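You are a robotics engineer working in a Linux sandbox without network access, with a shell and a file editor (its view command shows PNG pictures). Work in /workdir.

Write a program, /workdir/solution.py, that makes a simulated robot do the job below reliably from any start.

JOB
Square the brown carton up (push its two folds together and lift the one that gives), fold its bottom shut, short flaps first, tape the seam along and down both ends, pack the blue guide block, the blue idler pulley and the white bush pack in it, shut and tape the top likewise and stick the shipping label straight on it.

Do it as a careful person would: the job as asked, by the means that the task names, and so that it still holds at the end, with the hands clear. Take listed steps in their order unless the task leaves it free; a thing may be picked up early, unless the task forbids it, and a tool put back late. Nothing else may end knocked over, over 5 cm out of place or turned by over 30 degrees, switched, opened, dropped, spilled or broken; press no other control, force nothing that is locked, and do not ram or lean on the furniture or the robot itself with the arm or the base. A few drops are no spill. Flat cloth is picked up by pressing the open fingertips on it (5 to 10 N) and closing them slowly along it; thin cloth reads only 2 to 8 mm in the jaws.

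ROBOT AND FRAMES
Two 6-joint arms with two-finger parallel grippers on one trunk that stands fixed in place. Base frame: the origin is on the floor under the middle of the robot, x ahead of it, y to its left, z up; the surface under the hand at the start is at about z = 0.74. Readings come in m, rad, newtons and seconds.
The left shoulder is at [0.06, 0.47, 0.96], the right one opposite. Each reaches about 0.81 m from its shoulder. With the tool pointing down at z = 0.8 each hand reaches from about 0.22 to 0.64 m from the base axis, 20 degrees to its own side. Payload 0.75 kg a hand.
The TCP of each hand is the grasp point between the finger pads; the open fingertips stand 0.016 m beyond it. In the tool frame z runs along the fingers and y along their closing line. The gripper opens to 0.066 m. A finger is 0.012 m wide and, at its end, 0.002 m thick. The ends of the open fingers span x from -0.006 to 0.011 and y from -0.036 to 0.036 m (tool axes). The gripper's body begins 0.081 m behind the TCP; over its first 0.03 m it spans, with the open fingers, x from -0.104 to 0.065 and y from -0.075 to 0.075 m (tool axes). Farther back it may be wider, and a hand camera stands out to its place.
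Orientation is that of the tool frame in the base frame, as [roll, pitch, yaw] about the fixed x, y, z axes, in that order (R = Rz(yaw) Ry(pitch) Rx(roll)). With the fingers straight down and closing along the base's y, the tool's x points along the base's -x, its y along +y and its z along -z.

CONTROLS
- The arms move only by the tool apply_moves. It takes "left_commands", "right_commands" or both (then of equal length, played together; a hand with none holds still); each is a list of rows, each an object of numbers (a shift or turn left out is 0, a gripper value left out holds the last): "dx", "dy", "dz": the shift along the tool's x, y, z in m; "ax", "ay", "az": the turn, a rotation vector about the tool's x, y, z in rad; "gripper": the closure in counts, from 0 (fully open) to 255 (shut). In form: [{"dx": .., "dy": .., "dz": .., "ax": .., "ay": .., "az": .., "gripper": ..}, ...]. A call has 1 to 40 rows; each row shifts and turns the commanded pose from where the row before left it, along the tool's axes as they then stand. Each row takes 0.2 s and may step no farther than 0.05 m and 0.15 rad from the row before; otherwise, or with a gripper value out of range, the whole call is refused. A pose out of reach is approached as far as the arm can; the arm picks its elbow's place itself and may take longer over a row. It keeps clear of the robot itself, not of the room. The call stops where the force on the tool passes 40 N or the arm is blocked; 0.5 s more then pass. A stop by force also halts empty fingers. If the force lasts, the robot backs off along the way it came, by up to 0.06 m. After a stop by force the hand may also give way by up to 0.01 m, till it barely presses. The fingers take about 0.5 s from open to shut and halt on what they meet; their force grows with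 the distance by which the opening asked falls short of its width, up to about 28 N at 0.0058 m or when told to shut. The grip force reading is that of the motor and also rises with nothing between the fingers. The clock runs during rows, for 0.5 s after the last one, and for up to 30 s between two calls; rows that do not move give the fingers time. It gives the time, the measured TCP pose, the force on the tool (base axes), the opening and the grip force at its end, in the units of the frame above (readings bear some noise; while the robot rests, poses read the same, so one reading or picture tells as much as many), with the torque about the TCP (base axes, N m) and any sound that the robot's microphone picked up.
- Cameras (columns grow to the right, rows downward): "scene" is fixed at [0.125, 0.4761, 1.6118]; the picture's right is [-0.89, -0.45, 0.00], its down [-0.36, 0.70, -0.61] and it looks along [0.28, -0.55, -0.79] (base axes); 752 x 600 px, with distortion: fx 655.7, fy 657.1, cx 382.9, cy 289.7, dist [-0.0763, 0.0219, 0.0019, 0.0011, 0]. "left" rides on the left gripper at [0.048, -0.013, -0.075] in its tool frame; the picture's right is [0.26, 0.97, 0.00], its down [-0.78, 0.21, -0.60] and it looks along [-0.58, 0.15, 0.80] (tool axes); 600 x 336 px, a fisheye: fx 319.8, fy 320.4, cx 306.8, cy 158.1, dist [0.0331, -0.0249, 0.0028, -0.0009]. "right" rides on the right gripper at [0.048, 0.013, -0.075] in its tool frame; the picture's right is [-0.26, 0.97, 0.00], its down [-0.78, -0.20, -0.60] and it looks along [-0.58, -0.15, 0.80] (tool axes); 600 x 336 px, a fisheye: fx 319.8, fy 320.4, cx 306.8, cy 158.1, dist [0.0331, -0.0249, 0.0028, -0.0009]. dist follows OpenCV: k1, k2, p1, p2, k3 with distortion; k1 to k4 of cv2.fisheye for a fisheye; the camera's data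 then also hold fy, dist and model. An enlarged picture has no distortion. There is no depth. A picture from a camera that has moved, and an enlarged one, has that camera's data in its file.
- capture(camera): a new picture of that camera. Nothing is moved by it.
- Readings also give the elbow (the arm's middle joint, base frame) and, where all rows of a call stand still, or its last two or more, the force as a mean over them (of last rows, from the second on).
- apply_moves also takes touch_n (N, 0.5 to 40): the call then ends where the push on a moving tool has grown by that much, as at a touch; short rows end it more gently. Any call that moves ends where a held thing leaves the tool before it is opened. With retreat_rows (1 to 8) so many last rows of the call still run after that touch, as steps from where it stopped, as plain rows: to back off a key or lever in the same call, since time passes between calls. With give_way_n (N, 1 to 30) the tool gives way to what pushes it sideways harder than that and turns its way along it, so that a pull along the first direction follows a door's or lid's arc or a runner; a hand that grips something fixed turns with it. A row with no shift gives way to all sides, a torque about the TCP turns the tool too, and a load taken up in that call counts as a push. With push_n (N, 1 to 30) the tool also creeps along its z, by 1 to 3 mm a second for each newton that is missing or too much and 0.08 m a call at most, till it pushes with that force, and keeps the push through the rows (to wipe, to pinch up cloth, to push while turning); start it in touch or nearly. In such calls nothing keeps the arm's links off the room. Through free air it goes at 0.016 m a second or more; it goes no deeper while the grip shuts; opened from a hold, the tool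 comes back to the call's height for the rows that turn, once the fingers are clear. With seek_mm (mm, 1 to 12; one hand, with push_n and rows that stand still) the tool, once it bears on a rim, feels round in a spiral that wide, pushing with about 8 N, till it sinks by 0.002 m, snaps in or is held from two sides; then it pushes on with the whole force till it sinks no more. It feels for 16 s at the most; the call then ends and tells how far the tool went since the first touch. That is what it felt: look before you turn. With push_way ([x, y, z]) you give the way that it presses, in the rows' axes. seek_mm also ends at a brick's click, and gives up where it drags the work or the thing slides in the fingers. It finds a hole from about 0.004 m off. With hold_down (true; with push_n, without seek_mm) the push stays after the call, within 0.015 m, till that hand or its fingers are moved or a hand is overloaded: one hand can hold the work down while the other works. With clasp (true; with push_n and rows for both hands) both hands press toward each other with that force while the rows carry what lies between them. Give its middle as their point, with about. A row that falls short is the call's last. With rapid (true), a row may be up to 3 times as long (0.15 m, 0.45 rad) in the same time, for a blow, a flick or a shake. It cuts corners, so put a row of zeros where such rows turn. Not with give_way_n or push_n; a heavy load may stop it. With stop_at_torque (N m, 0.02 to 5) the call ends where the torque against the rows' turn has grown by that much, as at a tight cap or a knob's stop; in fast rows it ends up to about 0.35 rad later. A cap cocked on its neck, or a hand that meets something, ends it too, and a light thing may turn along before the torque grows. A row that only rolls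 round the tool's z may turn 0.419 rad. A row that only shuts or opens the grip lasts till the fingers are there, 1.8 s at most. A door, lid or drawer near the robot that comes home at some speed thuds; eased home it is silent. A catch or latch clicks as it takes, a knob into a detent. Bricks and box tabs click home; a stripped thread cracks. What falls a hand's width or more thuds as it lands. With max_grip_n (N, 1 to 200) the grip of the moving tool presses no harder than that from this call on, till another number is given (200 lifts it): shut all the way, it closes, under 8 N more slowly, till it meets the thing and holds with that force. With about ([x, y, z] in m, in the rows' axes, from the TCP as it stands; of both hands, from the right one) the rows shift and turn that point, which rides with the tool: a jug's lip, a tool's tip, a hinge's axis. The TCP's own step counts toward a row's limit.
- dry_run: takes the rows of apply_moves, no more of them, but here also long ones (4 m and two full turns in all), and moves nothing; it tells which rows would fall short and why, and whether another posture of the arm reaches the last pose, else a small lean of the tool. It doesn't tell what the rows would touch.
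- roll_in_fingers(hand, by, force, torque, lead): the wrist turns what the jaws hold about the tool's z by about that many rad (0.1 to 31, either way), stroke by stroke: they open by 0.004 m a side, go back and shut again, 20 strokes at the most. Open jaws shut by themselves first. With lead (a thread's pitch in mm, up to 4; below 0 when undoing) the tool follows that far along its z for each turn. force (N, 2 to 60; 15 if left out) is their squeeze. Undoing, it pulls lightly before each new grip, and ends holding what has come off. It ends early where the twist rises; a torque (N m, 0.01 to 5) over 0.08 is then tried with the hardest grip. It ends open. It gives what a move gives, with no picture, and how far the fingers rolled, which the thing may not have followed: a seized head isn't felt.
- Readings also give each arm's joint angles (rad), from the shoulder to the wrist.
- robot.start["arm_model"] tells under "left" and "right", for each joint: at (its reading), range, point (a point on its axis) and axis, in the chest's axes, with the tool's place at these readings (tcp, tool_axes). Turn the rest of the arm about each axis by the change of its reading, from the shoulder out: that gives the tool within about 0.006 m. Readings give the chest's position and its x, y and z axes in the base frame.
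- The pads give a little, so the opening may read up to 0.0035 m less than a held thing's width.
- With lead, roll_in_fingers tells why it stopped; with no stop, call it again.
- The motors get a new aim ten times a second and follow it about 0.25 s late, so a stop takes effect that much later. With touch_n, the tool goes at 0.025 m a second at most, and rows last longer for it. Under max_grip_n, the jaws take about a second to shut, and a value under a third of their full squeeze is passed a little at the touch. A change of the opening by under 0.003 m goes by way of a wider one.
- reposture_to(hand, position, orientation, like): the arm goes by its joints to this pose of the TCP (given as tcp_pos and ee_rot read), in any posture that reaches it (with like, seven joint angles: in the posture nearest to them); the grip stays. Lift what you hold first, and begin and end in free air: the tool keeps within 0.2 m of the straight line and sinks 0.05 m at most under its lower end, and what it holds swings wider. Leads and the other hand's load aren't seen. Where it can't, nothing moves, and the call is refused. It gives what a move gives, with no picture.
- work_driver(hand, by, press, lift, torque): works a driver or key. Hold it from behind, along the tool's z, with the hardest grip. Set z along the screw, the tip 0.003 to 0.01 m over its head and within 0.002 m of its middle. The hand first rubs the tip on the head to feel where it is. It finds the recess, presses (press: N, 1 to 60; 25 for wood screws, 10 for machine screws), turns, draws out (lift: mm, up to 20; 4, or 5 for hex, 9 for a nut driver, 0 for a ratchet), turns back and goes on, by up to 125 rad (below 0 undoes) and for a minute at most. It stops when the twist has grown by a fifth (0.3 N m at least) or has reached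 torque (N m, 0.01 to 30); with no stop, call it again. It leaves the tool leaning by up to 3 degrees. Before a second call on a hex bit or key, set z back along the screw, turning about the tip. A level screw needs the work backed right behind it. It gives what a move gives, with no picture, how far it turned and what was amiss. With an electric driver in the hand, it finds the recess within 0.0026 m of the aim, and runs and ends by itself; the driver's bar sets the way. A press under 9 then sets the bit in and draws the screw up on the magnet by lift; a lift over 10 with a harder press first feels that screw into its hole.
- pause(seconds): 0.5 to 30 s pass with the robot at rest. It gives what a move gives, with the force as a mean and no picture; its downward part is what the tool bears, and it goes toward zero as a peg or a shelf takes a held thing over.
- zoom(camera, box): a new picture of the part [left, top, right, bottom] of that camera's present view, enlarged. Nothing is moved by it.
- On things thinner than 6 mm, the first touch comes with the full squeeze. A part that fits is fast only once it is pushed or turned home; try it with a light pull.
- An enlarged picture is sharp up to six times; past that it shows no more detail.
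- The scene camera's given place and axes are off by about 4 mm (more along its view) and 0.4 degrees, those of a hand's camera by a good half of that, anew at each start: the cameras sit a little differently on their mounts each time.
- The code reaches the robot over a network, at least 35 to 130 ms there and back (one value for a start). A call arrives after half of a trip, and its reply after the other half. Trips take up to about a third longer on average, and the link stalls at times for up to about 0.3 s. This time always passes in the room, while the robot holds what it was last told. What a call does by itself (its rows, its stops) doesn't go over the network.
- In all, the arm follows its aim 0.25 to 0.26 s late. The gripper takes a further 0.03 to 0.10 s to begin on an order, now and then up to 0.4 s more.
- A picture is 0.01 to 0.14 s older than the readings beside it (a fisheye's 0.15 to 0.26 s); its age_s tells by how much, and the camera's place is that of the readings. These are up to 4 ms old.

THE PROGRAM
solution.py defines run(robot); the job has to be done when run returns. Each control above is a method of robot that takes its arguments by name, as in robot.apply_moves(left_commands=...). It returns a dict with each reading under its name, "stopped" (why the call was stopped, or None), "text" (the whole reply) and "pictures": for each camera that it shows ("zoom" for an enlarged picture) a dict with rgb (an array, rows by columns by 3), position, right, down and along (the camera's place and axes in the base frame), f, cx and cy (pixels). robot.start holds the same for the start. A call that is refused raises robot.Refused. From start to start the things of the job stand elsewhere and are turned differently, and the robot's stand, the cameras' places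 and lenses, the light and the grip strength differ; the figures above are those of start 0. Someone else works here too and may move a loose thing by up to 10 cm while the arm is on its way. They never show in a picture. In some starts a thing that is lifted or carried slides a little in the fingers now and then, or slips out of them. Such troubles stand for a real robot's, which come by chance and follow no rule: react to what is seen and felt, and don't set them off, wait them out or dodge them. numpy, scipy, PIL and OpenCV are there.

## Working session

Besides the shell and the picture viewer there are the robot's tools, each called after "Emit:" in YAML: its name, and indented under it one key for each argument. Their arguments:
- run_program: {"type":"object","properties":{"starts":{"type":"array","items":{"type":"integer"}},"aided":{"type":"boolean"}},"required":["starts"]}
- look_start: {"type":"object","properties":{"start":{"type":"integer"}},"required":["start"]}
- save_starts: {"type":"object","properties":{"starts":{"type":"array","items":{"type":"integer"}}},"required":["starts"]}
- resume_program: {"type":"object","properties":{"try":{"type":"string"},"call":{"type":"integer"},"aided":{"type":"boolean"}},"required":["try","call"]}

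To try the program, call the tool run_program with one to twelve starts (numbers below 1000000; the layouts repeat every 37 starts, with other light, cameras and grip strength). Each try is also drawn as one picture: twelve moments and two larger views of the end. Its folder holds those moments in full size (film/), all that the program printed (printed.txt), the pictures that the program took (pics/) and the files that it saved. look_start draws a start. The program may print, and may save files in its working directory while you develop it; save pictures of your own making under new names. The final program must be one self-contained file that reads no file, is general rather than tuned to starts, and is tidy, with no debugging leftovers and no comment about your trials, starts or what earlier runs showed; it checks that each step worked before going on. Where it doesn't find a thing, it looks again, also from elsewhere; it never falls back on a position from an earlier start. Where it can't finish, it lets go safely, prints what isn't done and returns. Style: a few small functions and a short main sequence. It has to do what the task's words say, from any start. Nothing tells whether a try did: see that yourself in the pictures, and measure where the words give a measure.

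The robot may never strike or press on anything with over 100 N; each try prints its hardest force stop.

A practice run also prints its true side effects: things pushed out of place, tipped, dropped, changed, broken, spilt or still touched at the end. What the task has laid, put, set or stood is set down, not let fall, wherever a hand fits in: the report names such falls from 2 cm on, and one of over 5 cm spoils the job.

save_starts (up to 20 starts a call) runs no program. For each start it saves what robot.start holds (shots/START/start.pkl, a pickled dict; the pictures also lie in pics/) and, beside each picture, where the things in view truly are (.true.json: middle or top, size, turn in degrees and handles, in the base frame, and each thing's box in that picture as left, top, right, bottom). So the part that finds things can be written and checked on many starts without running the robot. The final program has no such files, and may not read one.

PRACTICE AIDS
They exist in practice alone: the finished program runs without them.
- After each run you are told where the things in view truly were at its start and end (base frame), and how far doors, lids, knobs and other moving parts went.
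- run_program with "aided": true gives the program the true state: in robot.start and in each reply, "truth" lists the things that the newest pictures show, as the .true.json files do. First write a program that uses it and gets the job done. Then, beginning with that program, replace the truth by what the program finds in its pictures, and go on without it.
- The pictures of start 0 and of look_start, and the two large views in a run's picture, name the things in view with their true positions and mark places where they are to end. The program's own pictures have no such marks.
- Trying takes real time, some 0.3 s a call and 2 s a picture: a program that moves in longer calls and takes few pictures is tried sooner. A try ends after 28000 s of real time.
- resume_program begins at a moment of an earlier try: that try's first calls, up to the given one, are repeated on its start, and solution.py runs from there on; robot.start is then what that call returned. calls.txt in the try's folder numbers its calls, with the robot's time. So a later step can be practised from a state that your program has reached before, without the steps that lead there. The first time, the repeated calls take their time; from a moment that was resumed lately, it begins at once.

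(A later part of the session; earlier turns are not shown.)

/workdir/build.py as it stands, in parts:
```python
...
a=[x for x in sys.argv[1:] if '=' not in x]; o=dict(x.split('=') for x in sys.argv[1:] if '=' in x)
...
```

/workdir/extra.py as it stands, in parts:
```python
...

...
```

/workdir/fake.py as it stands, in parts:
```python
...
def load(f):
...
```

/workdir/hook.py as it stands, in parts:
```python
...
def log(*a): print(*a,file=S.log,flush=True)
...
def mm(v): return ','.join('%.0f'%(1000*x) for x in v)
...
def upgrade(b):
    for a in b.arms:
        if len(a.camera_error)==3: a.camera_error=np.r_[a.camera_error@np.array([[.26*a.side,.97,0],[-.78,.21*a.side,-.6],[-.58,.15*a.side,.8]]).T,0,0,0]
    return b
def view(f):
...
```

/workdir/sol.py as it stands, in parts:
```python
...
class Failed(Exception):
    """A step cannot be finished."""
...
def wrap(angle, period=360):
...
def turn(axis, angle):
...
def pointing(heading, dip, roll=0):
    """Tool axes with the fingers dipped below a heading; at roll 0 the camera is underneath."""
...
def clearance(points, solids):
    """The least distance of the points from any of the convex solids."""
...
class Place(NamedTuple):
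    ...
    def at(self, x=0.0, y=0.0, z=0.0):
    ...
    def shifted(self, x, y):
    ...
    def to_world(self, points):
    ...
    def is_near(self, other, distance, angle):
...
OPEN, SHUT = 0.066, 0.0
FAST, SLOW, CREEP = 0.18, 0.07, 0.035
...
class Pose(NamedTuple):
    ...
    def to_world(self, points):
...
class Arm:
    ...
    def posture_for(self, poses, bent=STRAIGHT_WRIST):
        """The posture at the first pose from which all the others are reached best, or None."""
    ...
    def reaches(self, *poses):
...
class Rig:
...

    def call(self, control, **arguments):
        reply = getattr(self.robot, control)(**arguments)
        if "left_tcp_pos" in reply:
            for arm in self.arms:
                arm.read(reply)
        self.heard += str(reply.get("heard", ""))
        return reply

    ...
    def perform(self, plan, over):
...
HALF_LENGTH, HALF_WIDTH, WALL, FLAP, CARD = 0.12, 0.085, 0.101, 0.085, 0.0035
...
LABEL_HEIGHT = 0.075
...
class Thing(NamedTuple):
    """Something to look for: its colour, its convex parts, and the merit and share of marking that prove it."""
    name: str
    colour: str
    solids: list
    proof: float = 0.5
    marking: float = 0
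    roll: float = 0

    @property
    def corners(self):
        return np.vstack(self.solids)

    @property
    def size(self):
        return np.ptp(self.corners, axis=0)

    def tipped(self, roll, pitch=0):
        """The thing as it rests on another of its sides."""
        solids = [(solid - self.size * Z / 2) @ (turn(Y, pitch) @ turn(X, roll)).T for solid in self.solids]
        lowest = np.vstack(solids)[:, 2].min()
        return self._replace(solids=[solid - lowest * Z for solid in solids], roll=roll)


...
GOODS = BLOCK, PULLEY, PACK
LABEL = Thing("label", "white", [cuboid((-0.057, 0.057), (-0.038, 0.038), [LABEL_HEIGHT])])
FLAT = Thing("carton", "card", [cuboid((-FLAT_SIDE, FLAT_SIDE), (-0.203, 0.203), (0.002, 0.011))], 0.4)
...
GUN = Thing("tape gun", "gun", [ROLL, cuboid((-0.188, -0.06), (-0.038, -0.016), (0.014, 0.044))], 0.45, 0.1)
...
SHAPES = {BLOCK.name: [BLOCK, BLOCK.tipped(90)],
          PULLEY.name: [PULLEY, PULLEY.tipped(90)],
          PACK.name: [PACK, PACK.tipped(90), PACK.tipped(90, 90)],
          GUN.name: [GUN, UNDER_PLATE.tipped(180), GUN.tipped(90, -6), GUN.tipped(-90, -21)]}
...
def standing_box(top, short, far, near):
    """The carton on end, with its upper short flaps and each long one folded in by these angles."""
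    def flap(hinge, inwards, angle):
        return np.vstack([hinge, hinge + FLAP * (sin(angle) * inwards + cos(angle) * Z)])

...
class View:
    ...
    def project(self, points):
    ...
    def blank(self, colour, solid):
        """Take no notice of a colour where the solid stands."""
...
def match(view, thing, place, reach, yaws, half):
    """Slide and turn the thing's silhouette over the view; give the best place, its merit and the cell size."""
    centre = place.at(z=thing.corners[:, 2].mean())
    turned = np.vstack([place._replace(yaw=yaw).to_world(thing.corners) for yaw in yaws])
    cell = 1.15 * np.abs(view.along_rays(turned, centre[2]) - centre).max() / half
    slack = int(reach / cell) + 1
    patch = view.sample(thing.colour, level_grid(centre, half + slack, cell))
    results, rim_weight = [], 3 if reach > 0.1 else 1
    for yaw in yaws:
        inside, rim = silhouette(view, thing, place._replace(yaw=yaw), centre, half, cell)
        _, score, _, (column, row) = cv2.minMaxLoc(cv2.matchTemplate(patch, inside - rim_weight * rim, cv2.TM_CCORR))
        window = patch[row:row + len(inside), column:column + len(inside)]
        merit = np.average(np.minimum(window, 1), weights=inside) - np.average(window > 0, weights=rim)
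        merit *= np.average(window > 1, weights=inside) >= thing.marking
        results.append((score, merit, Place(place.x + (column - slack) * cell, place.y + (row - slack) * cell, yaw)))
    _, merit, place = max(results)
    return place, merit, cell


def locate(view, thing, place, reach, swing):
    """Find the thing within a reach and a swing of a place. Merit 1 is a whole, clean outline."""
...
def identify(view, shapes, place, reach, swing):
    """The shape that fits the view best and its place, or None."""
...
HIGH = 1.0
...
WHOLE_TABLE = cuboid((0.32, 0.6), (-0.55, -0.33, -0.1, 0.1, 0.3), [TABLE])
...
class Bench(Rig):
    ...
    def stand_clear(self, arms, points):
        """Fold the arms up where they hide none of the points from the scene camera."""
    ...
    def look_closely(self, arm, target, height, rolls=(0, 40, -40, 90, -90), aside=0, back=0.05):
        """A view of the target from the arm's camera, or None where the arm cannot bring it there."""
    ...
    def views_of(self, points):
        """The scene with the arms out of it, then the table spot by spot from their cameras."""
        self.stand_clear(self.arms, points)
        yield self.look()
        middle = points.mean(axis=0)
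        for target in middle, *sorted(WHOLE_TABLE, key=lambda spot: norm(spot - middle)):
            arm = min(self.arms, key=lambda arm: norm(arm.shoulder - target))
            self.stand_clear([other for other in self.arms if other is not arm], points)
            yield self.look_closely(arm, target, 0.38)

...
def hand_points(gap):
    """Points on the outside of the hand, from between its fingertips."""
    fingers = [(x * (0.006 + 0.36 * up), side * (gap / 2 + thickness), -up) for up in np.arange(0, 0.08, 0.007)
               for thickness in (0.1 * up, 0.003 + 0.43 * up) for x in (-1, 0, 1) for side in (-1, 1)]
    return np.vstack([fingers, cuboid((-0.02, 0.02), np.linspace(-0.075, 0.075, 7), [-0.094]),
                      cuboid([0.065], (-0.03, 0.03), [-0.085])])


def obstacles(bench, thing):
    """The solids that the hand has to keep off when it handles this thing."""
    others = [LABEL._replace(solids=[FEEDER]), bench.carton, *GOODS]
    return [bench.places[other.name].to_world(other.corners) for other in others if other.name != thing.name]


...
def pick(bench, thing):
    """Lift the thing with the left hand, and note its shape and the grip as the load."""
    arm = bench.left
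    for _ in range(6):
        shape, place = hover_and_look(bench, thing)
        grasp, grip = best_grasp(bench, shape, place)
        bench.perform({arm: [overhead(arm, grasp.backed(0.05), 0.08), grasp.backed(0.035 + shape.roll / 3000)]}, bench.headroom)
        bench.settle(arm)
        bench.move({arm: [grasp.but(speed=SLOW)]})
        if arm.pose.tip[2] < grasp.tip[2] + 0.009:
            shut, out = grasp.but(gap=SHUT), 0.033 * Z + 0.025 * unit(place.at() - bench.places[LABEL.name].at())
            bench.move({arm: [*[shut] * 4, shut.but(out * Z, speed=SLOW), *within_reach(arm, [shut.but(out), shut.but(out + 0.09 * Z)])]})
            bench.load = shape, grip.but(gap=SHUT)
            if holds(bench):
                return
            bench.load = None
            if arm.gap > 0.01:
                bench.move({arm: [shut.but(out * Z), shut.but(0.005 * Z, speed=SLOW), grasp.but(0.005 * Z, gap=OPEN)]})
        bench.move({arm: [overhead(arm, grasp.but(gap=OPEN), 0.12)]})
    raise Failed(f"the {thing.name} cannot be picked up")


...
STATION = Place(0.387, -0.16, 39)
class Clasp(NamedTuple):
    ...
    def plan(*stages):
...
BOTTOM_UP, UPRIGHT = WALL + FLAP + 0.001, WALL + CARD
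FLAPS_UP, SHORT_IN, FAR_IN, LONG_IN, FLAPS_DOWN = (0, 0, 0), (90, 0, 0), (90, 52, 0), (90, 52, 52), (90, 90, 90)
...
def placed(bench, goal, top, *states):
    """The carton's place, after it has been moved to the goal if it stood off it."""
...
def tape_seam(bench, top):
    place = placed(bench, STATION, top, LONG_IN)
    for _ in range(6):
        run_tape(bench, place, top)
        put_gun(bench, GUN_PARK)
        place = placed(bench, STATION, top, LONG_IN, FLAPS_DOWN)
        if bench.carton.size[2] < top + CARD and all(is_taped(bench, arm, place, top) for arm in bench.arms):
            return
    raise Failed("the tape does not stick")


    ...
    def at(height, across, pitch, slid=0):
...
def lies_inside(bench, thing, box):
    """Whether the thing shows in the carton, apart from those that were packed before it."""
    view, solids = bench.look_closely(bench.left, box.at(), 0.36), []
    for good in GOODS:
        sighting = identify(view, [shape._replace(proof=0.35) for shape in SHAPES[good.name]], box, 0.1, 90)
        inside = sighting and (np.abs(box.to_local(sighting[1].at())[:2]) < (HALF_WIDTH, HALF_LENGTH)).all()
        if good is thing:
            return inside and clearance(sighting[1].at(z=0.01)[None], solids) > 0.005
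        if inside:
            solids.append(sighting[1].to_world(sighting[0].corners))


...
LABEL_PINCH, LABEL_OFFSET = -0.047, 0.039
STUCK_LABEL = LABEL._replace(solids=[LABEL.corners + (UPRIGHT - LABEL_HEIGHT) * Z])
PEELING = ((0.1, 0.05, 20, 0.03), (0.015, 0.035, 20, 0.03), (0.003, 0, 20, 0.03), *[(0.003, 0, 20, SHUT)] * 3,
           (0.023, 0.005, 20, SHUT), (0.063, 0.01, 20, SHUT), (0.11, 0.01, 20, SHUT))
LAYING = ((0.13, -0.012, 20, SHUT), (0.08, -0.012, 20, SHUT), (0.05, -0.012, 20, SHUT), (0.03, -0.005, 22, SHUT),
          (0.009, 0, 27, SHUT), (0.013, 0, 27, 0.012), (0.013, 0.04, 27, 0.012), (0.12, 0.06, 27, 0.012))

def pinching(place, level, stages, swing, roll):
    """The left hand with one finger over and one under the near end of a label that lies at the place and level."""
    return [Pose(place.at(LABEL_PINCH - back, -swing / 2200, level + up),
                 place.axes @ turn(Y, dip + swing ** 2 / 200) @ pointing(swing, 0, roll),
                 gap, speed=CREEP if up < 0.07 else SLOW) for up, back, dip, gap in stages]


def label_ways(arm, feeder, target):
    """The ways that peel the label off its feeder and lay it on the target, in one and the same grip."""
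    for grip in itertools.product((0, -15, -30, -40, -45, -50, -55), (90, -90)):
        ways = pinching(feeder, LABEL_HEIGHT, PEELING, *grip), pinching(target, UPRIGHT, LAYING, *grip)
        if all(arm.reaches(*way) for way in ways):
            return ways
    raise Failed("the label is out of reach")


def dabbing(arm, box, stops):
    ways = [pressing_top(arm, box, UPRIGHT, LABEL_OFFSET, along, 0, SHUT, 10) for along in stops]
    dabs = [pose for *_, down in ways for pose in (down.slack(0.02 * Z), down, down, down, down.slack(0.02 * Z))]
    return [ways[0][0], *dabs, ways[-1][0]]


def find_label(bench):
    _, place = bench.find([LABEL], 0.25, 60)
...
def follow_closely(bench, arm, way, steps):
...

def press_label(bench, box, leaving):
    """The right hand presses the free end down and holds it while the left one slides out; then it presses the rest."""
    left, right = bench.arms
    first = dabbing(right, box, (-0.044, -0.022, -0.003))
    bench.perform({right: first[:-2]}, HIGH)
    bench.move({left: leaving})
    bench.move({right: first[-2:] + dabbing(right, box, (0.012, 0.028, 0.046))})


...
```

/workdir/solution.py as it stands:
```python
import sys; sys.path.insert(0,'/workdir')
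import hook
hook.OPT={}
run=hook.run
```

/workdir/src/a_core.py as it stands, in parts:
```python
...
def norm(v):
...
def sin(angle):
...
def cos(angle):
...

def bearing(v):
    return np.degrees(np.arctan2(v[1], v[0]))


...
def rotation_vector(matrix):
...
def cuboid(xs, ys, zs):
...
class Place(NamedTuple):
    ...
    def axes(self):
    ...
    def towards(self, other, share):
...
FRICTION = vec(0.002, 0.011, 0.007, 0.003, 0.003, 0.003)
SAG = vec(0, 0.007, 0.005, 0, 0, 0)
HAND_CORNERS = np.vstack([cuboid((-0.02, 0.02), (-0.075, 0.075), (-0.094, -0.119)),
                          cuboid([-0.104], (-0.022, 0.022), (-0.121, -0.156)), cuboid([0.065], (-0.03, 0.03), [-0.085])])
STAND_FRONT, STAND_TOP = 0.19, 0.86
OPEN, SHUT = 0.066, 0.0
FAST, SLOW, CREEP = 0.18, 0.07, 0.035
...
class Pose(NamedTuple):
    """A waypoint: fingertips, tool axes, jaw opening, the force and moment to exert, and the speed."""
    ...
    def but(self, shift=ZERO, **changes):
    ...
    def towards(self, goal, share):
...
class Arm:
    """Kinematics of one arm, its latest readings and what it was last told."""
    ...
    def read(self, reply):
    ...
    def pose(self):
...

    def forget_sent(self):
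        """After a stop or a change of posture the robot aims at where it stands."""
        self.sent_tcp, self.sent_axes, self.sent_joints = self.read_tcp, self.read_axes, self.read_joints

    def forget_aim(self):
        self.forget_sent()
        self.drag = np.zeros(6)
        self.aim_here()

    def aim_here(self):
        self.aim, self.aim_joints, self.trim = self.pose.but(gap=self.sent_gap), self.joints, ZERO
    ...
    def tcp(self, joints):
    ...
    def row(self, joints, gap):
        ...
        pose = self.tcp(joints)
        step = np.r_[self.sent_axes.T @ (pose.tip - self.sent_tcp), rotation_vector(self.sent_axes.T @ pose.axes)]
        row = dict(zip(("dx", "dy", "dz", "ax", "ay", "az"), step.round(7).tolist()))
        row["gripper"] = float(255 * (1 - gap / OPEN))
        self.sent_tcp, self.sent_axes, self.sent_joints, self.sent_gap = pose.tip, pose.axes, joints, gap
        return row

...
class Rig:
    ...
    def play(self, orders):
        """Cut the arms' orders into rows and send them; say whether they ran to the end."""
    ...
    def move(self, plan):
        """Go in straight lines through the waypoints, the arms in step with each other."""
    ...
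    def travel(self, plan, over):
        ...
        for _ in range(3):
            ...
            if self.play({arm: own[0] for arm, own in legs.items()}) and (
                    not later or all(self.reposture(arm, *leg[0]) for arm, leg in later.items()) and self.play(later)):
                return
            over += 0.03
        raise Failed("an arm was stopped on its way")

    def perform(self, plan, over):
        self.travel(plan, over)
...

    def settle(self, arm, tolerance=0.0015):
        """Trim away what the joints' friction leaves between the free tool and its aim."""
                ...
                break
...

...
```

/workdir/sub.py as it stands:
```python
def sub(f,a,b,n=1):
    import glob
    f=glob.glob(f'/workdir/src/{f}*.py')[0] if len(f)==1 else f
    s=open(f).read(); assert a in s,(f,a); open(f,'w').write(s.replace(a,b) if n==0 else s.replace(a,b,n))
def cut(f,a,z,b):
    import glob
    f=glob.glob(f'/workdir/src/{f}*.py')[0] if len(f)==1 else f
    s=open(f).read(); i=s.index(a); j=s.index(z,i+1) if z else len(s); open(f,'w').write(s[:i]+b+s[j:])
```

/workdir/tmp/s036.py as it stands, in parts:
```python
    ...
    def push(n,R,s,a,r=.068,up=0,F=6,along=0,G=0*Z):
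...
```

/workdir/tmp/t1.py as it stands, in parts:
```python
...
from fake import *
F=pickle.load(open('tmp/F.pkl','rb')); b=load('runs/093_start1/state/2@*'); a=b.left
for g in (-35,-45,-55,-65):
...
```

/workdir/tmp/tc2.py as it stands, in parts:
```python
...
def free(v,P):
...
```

```bash
cd /workdir
python3 - <<'E'
from sub import *
cut('a','    def forget_sent(self):','    def forget_aim','''    def forget_sent(self):
        """After a stop or a change of posture the robot aims about where it stands."""
        self.sent, self.sent_joints, self.arrivals = Pose(self.read_tcp, self.read_axes), self.read_joints, 0

    def review_sent(self):
        """Rows are relative, so what the robot aims at shows only in where the free arm comes to rest."""
        self.arrivals = min(self.arrivals + 1, 6)
        self.sent = self.sent.towards(self.tcp(self.read_joints - SAG + FRICTION * self.drag), 1 / self.arrivals)

''')
sub('a','''        step = np.r_[self.sent_axes.T @ (pose.tip - self.sent_tcp), rotation_vector(self.sent_axes.T @ pose.axes)]''','''        step = np.r_[self.sent.axes.T @ (pose.tip - self.sent.tip), rotation_vector(self.sent.axes.T @ pose.axes)]''')
sub('a','self.sent_tcp, self.sent_axes, self.sent_joints, self.sent_gap = pose.tip, pose.axes, joints, gap','self.sent, self.sent_joints, self.sent_gap = pose, joints, gap')
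sub('a','''and self.play(later)):
                return
''','''and self.play(later)):
                for arm in plan:
                    if not plan[arm][0].push.any():
                        arm.review_sent()
                return
''')
cut('a','HAND_CORNERS = ','STAND_FRONT','''HAND_BODY = np.vstack([cuboid((-0.02, 0.02), np.linspace(-0.075, 0.075, 7), (-0.094, -0.119)),
                       cuboid((-0.104, -0.08, -0.055), (-0.022, 0.022), (-0.121, -0.156)),
                       cuboid([0.065], (-0.03, 0.03), [-0.085])])
''')
sub('a','HAND_CORNERS','HAND_BODY',0)
cut('d','    return np.vstack([fingers,','\n\n\ndef obstacles','    return np.vstack([fingers, HAND_BODY])')
cut('a','    def settle(','    def bear','''    def settle(self, arm):
        """Trim away what the joints' friction leaves between the tool and its aim; say whether the tool is free."""
        for _ in range(3):
            miss = arm.aim.tip - arm.pose.tip
            if 0.0015 < norm(miss) < 0.02:
                arm.trim = arm.trim + 0.8 * miss
                self.move({arm: [arm.aim]})
        return norm(arm.aim.tip - arm.pose.tip) < 0.01

''')
sub('d','''        bench.settle(arm)
        bench.move({arm: [grasp.but(speed=SLOW)]})
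''','''        if bench.settle(arm):
            bench.move({arm: [grasp.but(speed=SLOW)]})
''')
sub('h','''LONG_IN, FLAPS_DOWN)
        if bench.carton.size[2] < top + CARD and all(''','''FLAPS_DOWN)
        if all(''')
cut('b','    def flap(hinge','\n\n\n# ---','''    def side(xs, ys, inwards, angle):
        hinge = cuboid(xs, ys, [top])
        return cuboid(xs, ys, (0, top)), np.vstack([hinge, hinge + FLAP * (sin(angle) * inwards + cos(angle) * Z)])

    width, length = (-HALF_WIDTH, HALF_WIDTH), (-HALF_LENGTH, HALF_LENGTH)
    bottom = [cuboid(width, length, [0])] if top < WALL + FLAP else []
    return Thing("carton", "card", [*side(width, [HALF_LENGTH], -Y, short), *side(width, [-HALF_LENGTH], Y, short),
                                    *side([HALF_WIDTH], length, -X, far), *side([-HALF_WIDTH], length, X, near), *bottom], 0.35)''')
sub('b','''np.average(window > 0, weights=rim)''','''np.average(cv2.blur(window, (7, 7)) > 0.2, weights=rim)''')
sub('hook.py','''    for a in b.arms:
        if len(a.camera''','''    for a in b.arms:
        if not hasattr(a,'sent'): a.sent=Pose(a.sent_tcp,a.sent_axes); a.arrivals=0
        if len(a.camera''')
E
grep -n "legs_to" -A12 src/a_core.py | sed -n 1,12p >/dev/null; python3 build.py lib; cat offline.py fake.py
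cat > tmp/mer.py <<'E'
import sys; sys.path.insert(0,'/workdir')
from hook import *
import glob
from multiprocessing import Pool
cv2.setNumThreads(1)
def one(r):
    o=[];L=open(f'runs/{r}/log.txt').read().split('\n'); pic=None; st=0
    for l in L:
        if l.startswith('====='): st=int(l.split()[1])
        m=re.match(r'\[(\d+)\] pic (\w+) (\S+)',l)
        if m and st in(5,7,8,9) and (m[2]=='scene' or 'measured' in m[3]):
            v=view(f'runs/{r}/my/{int(m[1]):03d}_{m[2]}.pkl'); b=v.d['b']; top=BOTTOM_UP if st==5 else UPRIGHT
            if m[2]=='scene' and pic==st: continue
            pic=st
            p,me=locate(v,standing_box(top,*FLAPS_UP) if st!=7 else standing_box(BOTTOM_UP,*FLAPS_DOWN),b.places['carton'],*((.15,30) if m[2]=='scene' else (.02,5)))
            o.append(f'{st}{m[2][0]} {me:.2f} ({mm(p[:2])},{p.yaw:.0f})')
    return r+' '+' '.join(o)
with Pool(4) as P: print('\n'.join(P.map(one,[f.split('/')[1] for f in sorted(glob.glob('runs/09[45]_*'))])))
E
python3 tmp/mer.py
```

```text
"""kinematic run of all steps over layouts: offline.py [first step] [layouts...]"""
from fake import *
import sol,json,multiprocessing,collections
def one(n):
    b=load('runs/081_start0/state/2@*'); S.log=open(os.devnull,'w'); T={}; out=collections.Counter(); rng=np.random.default_rng(n)
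    for f in glob.glob(f'shots/{n}/pics/*.true.json'):
        d=json.load(open(f)); T.update({t['name']:t for t in (d if isinstance(d,list) else d['things'])})
    b.places[GUN.name]=Place(rng.uniform(.42,.58),rng.uniform(-.6,-.38),rng.uniform(-15,35)); b.places.update(tplaces(T)); b.gun_home=b.places[GUN.name]; b.table_front=.3; b.table_left=.42
    jit=lambda p:Place(*(p+rng.uniform(-1,1,3)*(.012,.012,3)))
    Bench.look=lambda s,arm=None:1
    sol.locate=lambda v,t,p,r,s:(jit(min((STATION,packing_place(b)),key=lambda q:norm(q.at()-p.at()))) if t.name=='carton' else p,1)
    sol.find_flat=lambda b,r:b.places['carton']; sol.find_tube=lambda b:(b.places["carton"],90); sol.holds=lambda b:b.load is not None; sol.has_gun=lambda a:a.gap==0 and a.aim.twist.any(); sol.shows_tape=lambda *a:True
    sol.seen_hold=lambda *a:GUN_HOLD
    if os.path.exists('tmp/offl_extra.py'): exec(open('tmp/offl_extra.py').read(),dict(globals(),**locals()))
    _s=sol.slide_flat
    def sl(b,s,g):
        q=b.left.aim_joints; _s(b,s,g)
        if q is b.left.aim_joints: out['right only']+=1
        b.places['carton']=jit(g)
    sol.slide_flat=sl
    _b=sol.bend_beyond_square
    def bb(b,p): _b(b,p); b.places['carton']=jit(Place(p.x,p.y-.05,p.yaw))
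    sol.bend_beyond_square=bb
    _m=Rig.move
    def mv(s,plan):
        for a in s.arms: s.trace[a.name]=[a.aim_joints]
        r=_m(s,plan)
        for a in plan:
            q=np.array(s.trace[a.name])
            if abs(q[:,4]).min()<.1: out[a.name[0]+' straight '+who()]+=1
            if min(map(a.margin,q))<.02: out[a.name[0]+' limit '+who()]+=1
            if any(a.forward(x).meets_stand() for x in q): out[a.name[0]+' stand '+who()]+=1
        return r
    Rig.move=mv
    for i in range(FIRST,int(os.environ.get('TO',len(STEPS)))):
        try: STEPS[i][1](b)
        except Failed as e: out[f'FAIL {i} '+'<'.join(f.name for f in traceback.extract_tb(e.__traceback__)[1:-2])+' '+str(e).split('[')[0]]+=1
    return n,out,b.robot.t
FIRST=int(sys.argv[1]) if sys.argv[1:] else 2
if __name__=='__main__':
    R=collections.defaultdict(list)
    with multiprocessing.Pool(4,maxtasksperchild=1) as P:
        for n,o,t in P.map(one,list(map(int,sys.argv[2:])) or range(37),1):
            for k in o: R[k].append(n)
    for k in R: print(k,*R[k])
    print('done')
"""offline kinematic run of a step: fake.py state.pkl 'code using b' """
import sys,pickle,glob
from hook import *
class Fake:
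    def __init__(s,b): s.b=b; s.t=0
def call(b,control,**k):
    for a in b.arms:
        a.read_joints=a.aim_joints-a.joint_error; a.gap=a.sent_gap
    if control=='apply_moves': b.robot.t+=.2*len(next(iter(k.values())))+.6
    return {'stopped':None}
def load(f):
    b,n,S.T=pickle.load(open(glob.glob(f)[0],'rb')); b.robot=Fake(b); upgrade(b); Rig.call=call; b.__dict__.setdefault('load',None); b.__dict__.setdefault('carton',FLAT); S.log=sys.stdout
    _o=Arm.order
    def order(a,*x):
        r=_o(a,*x); b.trace[a.name].append(a.aim_joints); return r
    Arm.order=order; b.trace={'left':[],'right':[]}; return b
def report(b):
    for a in b.arms:
        q=np.array(b.trace[a.name]); b.trace[a.name]=[]
        if len(q): print(a.name,'margin %.2f'%min(map(a.margin,q)),'min|q5| %.2f'%abs(q[:,4]).min(),q.min(0).round(2),q.max(0).round(2),'t',round(b.robot.t))
094_start22 
094_start29 5s 0.46 (389,-162,36) 5r 0.48 (389,-162,36) 7s 0.75 (387,-162,36) 8s 0.54 (372,-2,18) 8l 0.64 (378,-8,18) 8l 0.62 (376,-8,19) 8l 0.54 (377,-10,18)
094_start3 5s 0.81 (385,-165,38) 5r 0.52 (385,-164,39)
094_start4 5s 0.72 (389,-160,38) 5r 0.54 (391,-160,38) 7s 0.82 (391,-163,40) 8s 0.74 (382,-4,20) 8l 0.61 (382,-4,19) 8l 0.52 (382,-4,20) 8l 0.47 (383,-2,20) 9s 0.58 (382,-4,20) 9r 0.41 (393,-166,38)
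095_start22 5s 0.48 (390,-160,39)
095_start29 5s 0.47 (389,-162,36) 5r 0.58 (389,-160,36) 7s 0.75 (387,-166,36) 8s 0.54 (376,-2,17) 8l 0.45 (378,-4,18) 8l 0.38 (378,-4,19) 8l 0.35 (380,-4,20) 9s 0.38 (376,-2,17) 9r 0.48 (397,-166,39)
095_start3 5s 0.82 (389,-165,38) 5r 0.60 (389,-162,38)
095_start6 5s 0.75 (390,-160,37) 5r 0.49 (390,-158,38) 7s 0.81 (389,-159,39) 8s 0.75 (377,-5,20) 8l 0.50 (377,-5,21) 8l 0.43 (377,-5,20) 8l 0.35 (368,-3,22) 9s 0.71 (373,-5,20) 9r 0.44 (394,-165,38)
```

```bash
cd /workdir; a=$(grep -A4 "===== 9" runs/095_start29/log.txt | grep "pic scene" | head -1 | tr -d '[]' | cut -d' ' -f1); b=$(grep -A6 "===== 5" runs/095_start29/log.txt | grep "pic scene" | head -1 | tr -d '[]' | cut -d' ' -f1); python3 tmp/ov.py "standing_box(UPRIGHT if v.d['b'].places['carton'].y>-.1 else BOTTOM_UP,*FLAPS_UP)" runs/095_start29/my/${a}_scene.pkl runs/095_start29/my/${b}_scene.pkl
```

```text
Place(x=np.float64(0.37564682260254495), y=np.float64(-0.0017861372255920571), yaw=np.float64(17.0)) 0.38475314240211617
Place(x=np.float64(0.38914531097184485), y=np.float64(-0.16214531097184484), yaw=np.float64(35.5)) 0.46566976318279274
```

View /workdir/tmp/a.png

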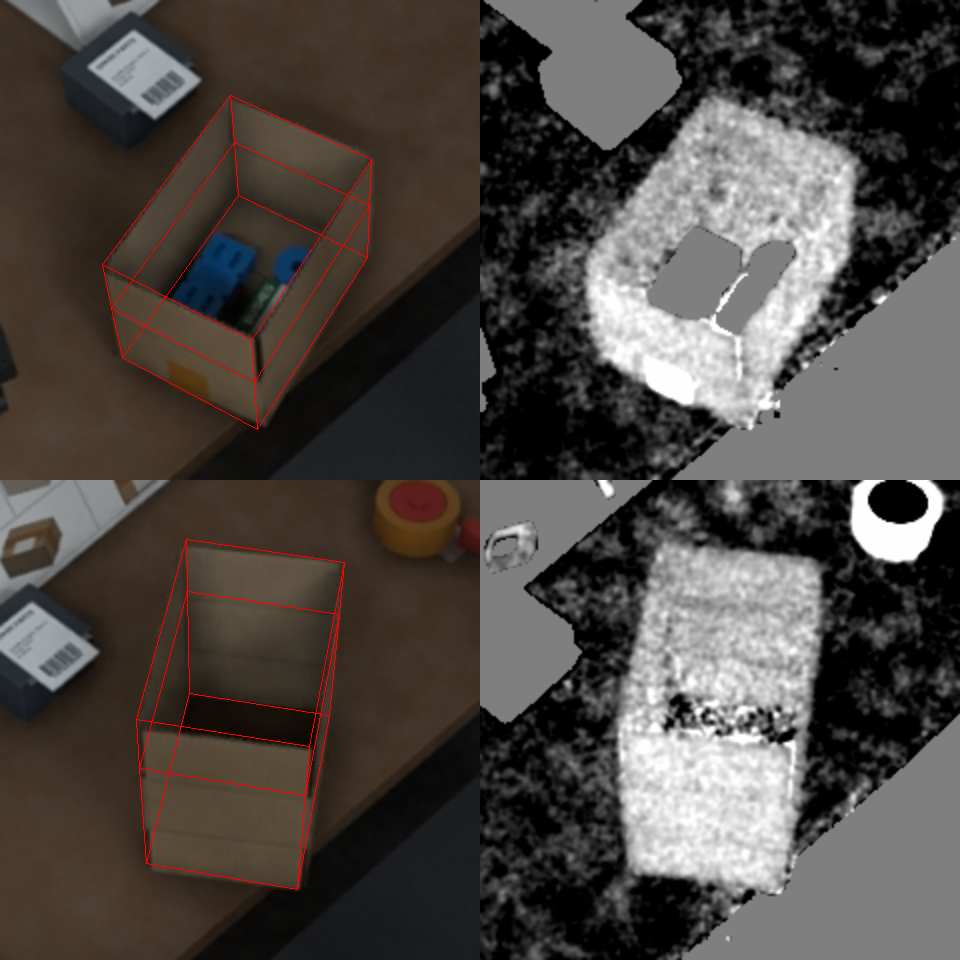

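```bash
cd /workdir; python3 - <<'E'
from sub import *
cut('b','        merit = np.average(np.minimum','        merit *=','''        plain = np.clip(3 * cv2.blur(np.minimum(window, 1), (7, 7)), -1, 1)
        merit = np.average(plain, weights=inside) - np.average(plain > 0.6, weights=rim)
''')
sub('b','*bottom], 0.35)','*bottom], 0.4)')
cut('j','def pinching','def dabbing','''def pinching(place, level, stages, swing, roll):
    """A hand with one finger over and one under the near end of a label that lies at the place and level."""
    return [Pose(place.at(LABEL_PINCH - back, -swing / 2200, level + up),
                 place.axes @ turn(Y, dip + swing ** 2 / 200) @ pointing(swing, 0, roll),
                 gap, speed=CREEP if up < 0.07 else SLOW) for up, back, dip, gap in stages]


def label_target(arm, box):
    return box.shifted(LABEL_OFFSET, 0)._replace(yaw=box.yaw - 90 * arm.side)


def label_ways(bench, feeder, box):
    """An arm, and its ways that peel the label off the feeder and lay it on the carton in one and the same grip."""
    carton = box.to_world(bench.carton.corners)
    for swing, arm, roll in itertools.product((0, -15, 15, -30, 30, -40, 40, -45, -50, -55), bench.arms, (90, -90)):
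        peeling = pinching(feeder, LABEL_HEIGHT, PEELING, swing, roll)
        laying = pinching(label_target(arm, box), UPRIGHT, LAYING, swing, roll)
        if arm.reaches(*peeling) and arm.reaches(*laying) and clearance(peeling[1].to_world(HAND_BODY), [carton]) > 0.005:
            return arm, peeling, laying
    raise Failed("the label is out of reach")


''')
sub('j','LABEL_OFFSET, along, 0, SHUT, 10)','LABEL_OFFSET, arm.side * along, 0, SHUT, 10)')
cut('j','def press_label',None,'''def press_label(bench, box, arm, leaving):
    """The other hand presses the free end down and holds it while the arm slides out; then it presses the rest."""
    other = bench.other(arm)
    first = dabbing(other, box, (0.044, 0.022, 0.003))
    bench.perform({other: first[:-2]}, HIGH)
    bench.move({arm: leaving})
    bench.move({other: first[-2:] + dabbing(other, box, (-0.012, -0.028, -0.046))})


def stick_label(bench):
    for _ in range(4):
        box = placed(bench, STATION, UPRIGHT, FLAPS_DOWN)
        arm, peeling, laying = label_ways(bench, find_label(bench), box)
        bench.stand_clear([bench.other(arm)], WHOLE_TABLE)
        follow_closely(bench, arm, peeling, len(peeling))
        follow_closely(bench, arm, laying, 5)
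        press_label(bench, box, arm, laying[5:])
        bench.stand_clear(bench.arms, WHOLE_TABLE)
        view, target = bench.look_closely(bench.right, box.at(z=UPRIGHT), 0.25), label_target(arm, box)
        sighting = identify(view, [STUCK_LABEL], target, 0.08, 30)
        if sighting:
            if not sighting[1].is_near(target, 0.03, 8):
                raise Failed("the label is not straight")
            return
    raise Failed("the label does not come off its feeder")
''')
sub('a','    def call(self, control','''    def other(self, arm):
        return self.right if arm is self.left else self.left

    def call(self, control''')
sub('c','[other for other in self.arms if other is not arm]','[self.other(arm)]')
sub('offline.py','Bench.look=lambda s,arm=None:1','Bench.look=lambda s,arm=None:type("V",(),{"blank":lambda *a:0})()')
E
python3 build.py lib; python3 tmp/mer.py; cat > tmp/lab.py <<'E'
from fake import *
F=pickle.load(open('tmp/F.pkl','rb')); b=load('runs/095_start29/state/11@*')
for n in range(37):
    f=F[n]['label']; f=f._replace(yaw=wrap(f.yaw,180)); o=[]
    for arm in b.arms:
        ok=[]
        for sw in (-55,-45,-30,-15,0,15,30,40):
            for roll in 90,-90:
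                p=pinching(f,LABEL_HEIGHT,PEELING,sw,roll); l=pinching(label_target(arm,STATION),UPRIGHT,LAYING,sw,roll)
                if arm.reaches(*p) and arm.reaches(*l): ok.append(f"{sw}{'' if clearance(p[1].to_world(HAND_BODY),[STATION.to_world(b.carton.corners)])>.005 else 'x'}")
        o.append(arm.name[0]+':'+','.join(dict.fromkeys(ok)))
    if ',0,' not in o[0].replace(':',',')+',': print(n,mm(f[:2]),round(f.yaw),*o)
E
PYTHONPATH=. python3 tmp/lab.py
```

```text
094_start22 
094_start29 5s 0.83 (389,-162,36) 5r 0.67 (389,-162,36) 7s 0.90 (387,-162,36) 8s 0.91 (372,-2,18) 8l 0.80 (378,-8,18) 8l 0.80 (376,-8,19) 8l 0.73 (377,-10,18)
094_start3 5s 0.86 (385,-165,38) 5r 0.70 (385,-164,39)
094_start4 5s 0.85 (389,-160,38) 5r 0.68 (391,-160,38) 7s 0.88 (391,-163,40) 8s 0.90 (382,-4,20) 8l 0.80 (382,-4,19) 8l 0.73 (382,-4,20) 8l 0.69 (383,-2,20) 9s 0.76 (382,-4,20) 9r 0.60 (393,-166,38)
095_start22 5s 0.76 (390,-160,39)
095_start29 5s 0.83 (389,-162,36) 5r 0.74 (389,-160,36) 7s 0.88 (387,-166,36) 8s 0.91 (376,-2,17) 8l 0.72 (378,-4,18) 8l 0.62 (378,-4,19) 8l 0.61 (380,-4,20) 9s 0.73 (376,-2,17) 9r 0.66 (397,-166,39)
095_start3 5s 0.87 (389,-165,38) 5r 0.73 (389,-162,38)
095_start6 5s 0.87 (390,-160,37) 5r 0.71 (390,-158,38) 7s 0.86 (389,-159,39) 8s 0.87 (377,-5,20) 8l 0.73 (377,-5,21) 8l 0.66 (377,-5,20) 8l 0.59 (368,-3,22) 9s 0.85 (373,-5,20) 9r 0.67 (394,-165,38)Traceback (most recent call last):
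  File "/workdir/tmp/lab.py", line 1, in <module>
    from fake import *
  File "/workdir/fake.py", line 3, in <module>
    from hook import *
  File "/workdir/hook.py", line 2, in <module>
    import sol
  File "/workdir/sol.py", line 12, in <module>
    import cv2
ModuleNotFoundError: No module named 'cv2'
```

```bash
cd /workdir; sed -i '1i import sys; sys.path.insert(0,"/workdir")' tmp/lab.py; python3 tmp/lab.py
cat > tmp/surv.py <<'E'
import sys; sys.path.insert(0,'/workdir')
from hook import *
import glob
from multiprocessing import Pool
cv2.setNumThreads(1)
def one(r):
    # merit of each thing in the survey pictures, and of the best other place once it is blanked out
    L=open(f'runs/{r}/log.txt').read()
    if '===== 2' not in L or '===== 1 ' not in L: return ''
    ps=re.findall(r'\[(\d+)\] pic scene',L[L.index('===== 1 '):L.index('===== 2')]); o=[]
    for th in (LABEL,*GOODS,GUN,FLAT):
        v=view(f'runs/{r}/my/{int(ps[-1]):03d}_scene.pkl'); b=v.d['b']; p0=b.places[th.name]
        if th is not FLAT: v.blank(th.colour,b.places['carton'].to_world(FLAT.corners))
        p,m=locate(v,th,p0,.4,180 if th is GUN else 90)
        cv2.fillConvexPoly(v.maps[th.colour],cv2.convexHull(v.project(p.to_world(th.corners*(1.2,1.2,1)))[::-1].T.astype('i4')),-1)
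        o.append('%s %.2f/%.2f'%(th.name.split()[-1],m,max(locate(v,s,p0,.4,90)[1] for s in SHAPES.get(th.name,[th])))+('' if norm(p.at()-p0.at())<.01 else '!'))
    return r+' '+' '.join(o)+'\n'
with Pool(4) as P: print(''.join(P.map(one,[f.split('/')[1] for g in sys.argv[1:] for f in sorted(glob.glob(f'runs/{g}_*'))])))
E
python3 tmp/surv.py "09[3-5]"
```

```text
25 597,90 33 l:-55,-45,-30,-15 r:-15,0
29 656,-92 5 l:-55 r:-15x,0x
093_start1 label 0.78/0.49 block 0.86/-0.03 pulley 0.77/0.54 pack 0.70/0.46 gun 0.77/-0.00 carton 0.91/-0.61
093_start3 label 0.89/0.49 block 0.86/-0.08 pulley 0.81/0.43 pack 0.82/0.42 gun 0.81/-0.00 carton 0.94/-0.67
093_start4 label 0.95/0.27 block 0.88/-0.06 pulley 0.84/0.48 pack 0.71/0.48 gun 0.81/-0.00 carton 0.95/-0.67
093_start5 label 0.83/0.40 block 0.84/-0.08 pulley 0.77/0.46 pack 0.82/0.42 gun 0.80/-0.00 carton 0.92/-0.65
094_start22 label 0.95/0.55 block 0.92/-0.06 pulley 0.93/0.44 pack 0.83/0.48 gun 0.75/-0.00 carton 0.87/0.05
094_start29 label 0.87/0.44 block 0.87/-0.09 pulley 0.90/0.46 pack 0.73/0.44 gun 0.51/-0.00 carton 0.93/-0.35
094_start3 label 0.87/0.54 block 0.86/-0.08 pulley 0.81/0.43 pack 0.83/0.42 gun 0.81/-0.00 carton 0.94/-0.67
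094_start4 label 0.95/0.27 block 0.88/-0.05 pulley 0.84/0.48 pack 0.74/0.47 gun 0.80/-0.00 carton 0.96/-0.66
095_start22 label 0.96/0.55 block 0.92/-0.07 pulley 0.94/0.44 pack 0.85/0.49 gun 0.73/-0.00 carton 0.86/0.07
095_start29 label 0.87/0.45 block 0.87/-0.10 pulley 0.90/0.45 pack 0.74/0.43 gun 0.73/-0.00 carton 0.93/-0.05
095_start3 label 0.85/0.55 block 0.85/-0.08 pulley 0.81/0.44 pack 0.82/0.42 gun 0.81/-0.00 carton 0.94/0.05
095_start6 label 0.85/0.49 block 0.84/-0.05 pulley 0.77/0.54 pack 0.85/0.49 gun 0.78/-0.00 carton 0.94/-0.61
```

```bash
cd /workdir; python3 - <<'E'
from sub import *
sub('b','proof: float = 0.5','proof: float = 0.6')
sub('i','proof=0.35','proof=0.45')
E
python3 build.py lib; cat > tmp/lab2.py <<'E'
import sys; sys.path.insert(0,"/workdir")
from fake import *
F=pickle.load(open('tmp/F.pkl','rb')); b=load('runs/095_start29/state/11@*'); f=F[29]['label']; f=f._replace(yaw=wrap(f.yaw,180)); print(b.places['carton'],b.carton.size,b.table_front)
arm=b.right
for sw in (-35,-30,-25,-20,-15,-8,0,8,15):
    for roll in 90,-90:
        p=pinching(f,LABEL_HEIGHT,PEELING,sw,roll); l=pinching(label_target(arm,STATION),UPRIGHT,LAYING,sw,roll)
        c=[clearance(x[None],[STATION.to_world(standing_box(UPRIGHT,*FLAPS_DOWN).corners)]) for x in p[1].to_world(HAND_BODY)]
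        q=arm.posture_for(p,0)
        print(sw,roll,arm.reaches(*p),arm.reaches(*l),round(min(c),3),HAND_BODY[np.argmin(c)],q if q is None else q.round(2))
E
python3 tmp/lab2.py
```

```text
Place(x=np.float64(0.40021417466968934), y=np.float64(-0.1667159599835631), yaw=np.float64(37.0)) [0.17  0.24  0.105] 0.265
-35 90 False True 0.023 [-0.055 -0.022 -0.121] None
-35 -90 False True 0.015 [ 0.065  0.03  -0.085] None
-30 90 False True 0.019 [-0.02  -0.075 -0.119] None
-30 -90 False True 0.008 [ 0.065  0.03  -0.085] None
-25 90 False True 0.01 [-0.02  -0.075 -0.119] None
-25 -90 False True 0.003 [ 0.065  0.03  -0.085] None
-20 90 True True 0.002 [-0.02  -0.075 -0.119] [ 0.96  0.82  1.19  1.78 -1.14  0.2 ]
-20 -90 True True -0.002 [ 0.065  0.03  -0.085] [ 0.96  0.82  1.19 -1.36  1.14  0.2 ]
-15 90 True True -0.006 [-0.02  -0.075 -0.119] [ 0.94  0.76  1.32  1.7  -1.03  0.29]
-15 -90 True True -0.006 [ 0.02   0.075 -0.119] [ 0.94  0.76  1.32 -1.44  1.03  0.29]
-8 90 True True -0.016 [-0.02  -0.075 -0.119] [ 0.91  0.68  1.47  1.57 -0.89  0.42]
-8 -90 True True -0.016 [ 0.02   0.075 -0.119] [ 0.91  0.68  1.47 -1.57  0.89  0.42]
0 90 True True -0.026 [-0.02  -0.075 -0.119] [ 0.87  0.61  1.61  1.37 -0.74  0.59]
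0 -90 True True -0.026 [ 0.02   0.075 -0.119] [ 0.87  0.61  1.61 -1.77  0.74  0.59]
8 90 True True -0.035 [-0.02  -0.075 -0.119] [ 0.81  0.56  1.71  1.12 -0.6   0.8 ]
8 -90 True True -0.035 [ 0.02   0.075 -0.119] [ 0.81  0.56  1.71 -2.02  0.6   0.8 ]
15 90 True False -0.04 [-0.02  -0.075 -0.119] [ 0.75  0.52  1.78  0.83 -0.49  1.04]
15 -90 True False -0.04 [ 0.02   0.075 -0.119] [ 0.75  0.52  1.78 -2.31  0.49  1.04]
```

```bash
cd /workdir; python3 - <<'E'
from sub import *
cut('j','def label_ways','def dabbing','''def label_ways(bench, feeder):
    """The carton's place, an arm, and its ways that peel the label off and lay it on in one and the same grip."""
    for goal in STATION, STATION.shifted(-0.04, 0):
        box = placed(bench, goal, UPRIGHT, FLAPS_DOWN)
        for arm, swing, roll in itertools.product(bench.arms, (0, -10, 10, -20, 20, -30, 30), (90, -90)):
            peeling = pinching(feeder, LABEL_HEIGHT, PEELING, swing, roll)
            laying = pinching(label_target(arm, box), UPRIGHT, LAYING, swing, roll)
            room = clearance(peeling[1].to_world(HAND_BODY), [box.to_world(bench.carton.corners)])
            if room > 0.012 and arm.reaches(*peeling) and arm.reaches(*laying):
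                return box, arm, peeling, laying
    raise Failed("the label is out of reach")


''')
sub('j','''        box = placed(bench, STATION, UPRIGHT, FLAPS_DOWN)
        arm, peeling, laying = label_ways(bench, find_label(bench), box)
''','''        box, arm, peeling, laying = label_ways(bench, find_label(bench))
''')
E
python3 build.py lib; time python3 offline.py 2; python3 build.py 095_start29 11
```

```text
l stand pick<clear_goods 22
right only 22 29 33
l stand carry<placed 29
FAIL 11 stick_label the carton does not stay within reach 29
l stand held<carry 30
FAIL 12 return_gun<put_gun<lay_gun<travel the right hand cannot work at  34
done
try 095_start29 call 472
real	4m4.497s
user	7m58.817s
sys	0m4.009s
```

```bash
cd /workdir; python3 build.py
```

```text
(no output)
```

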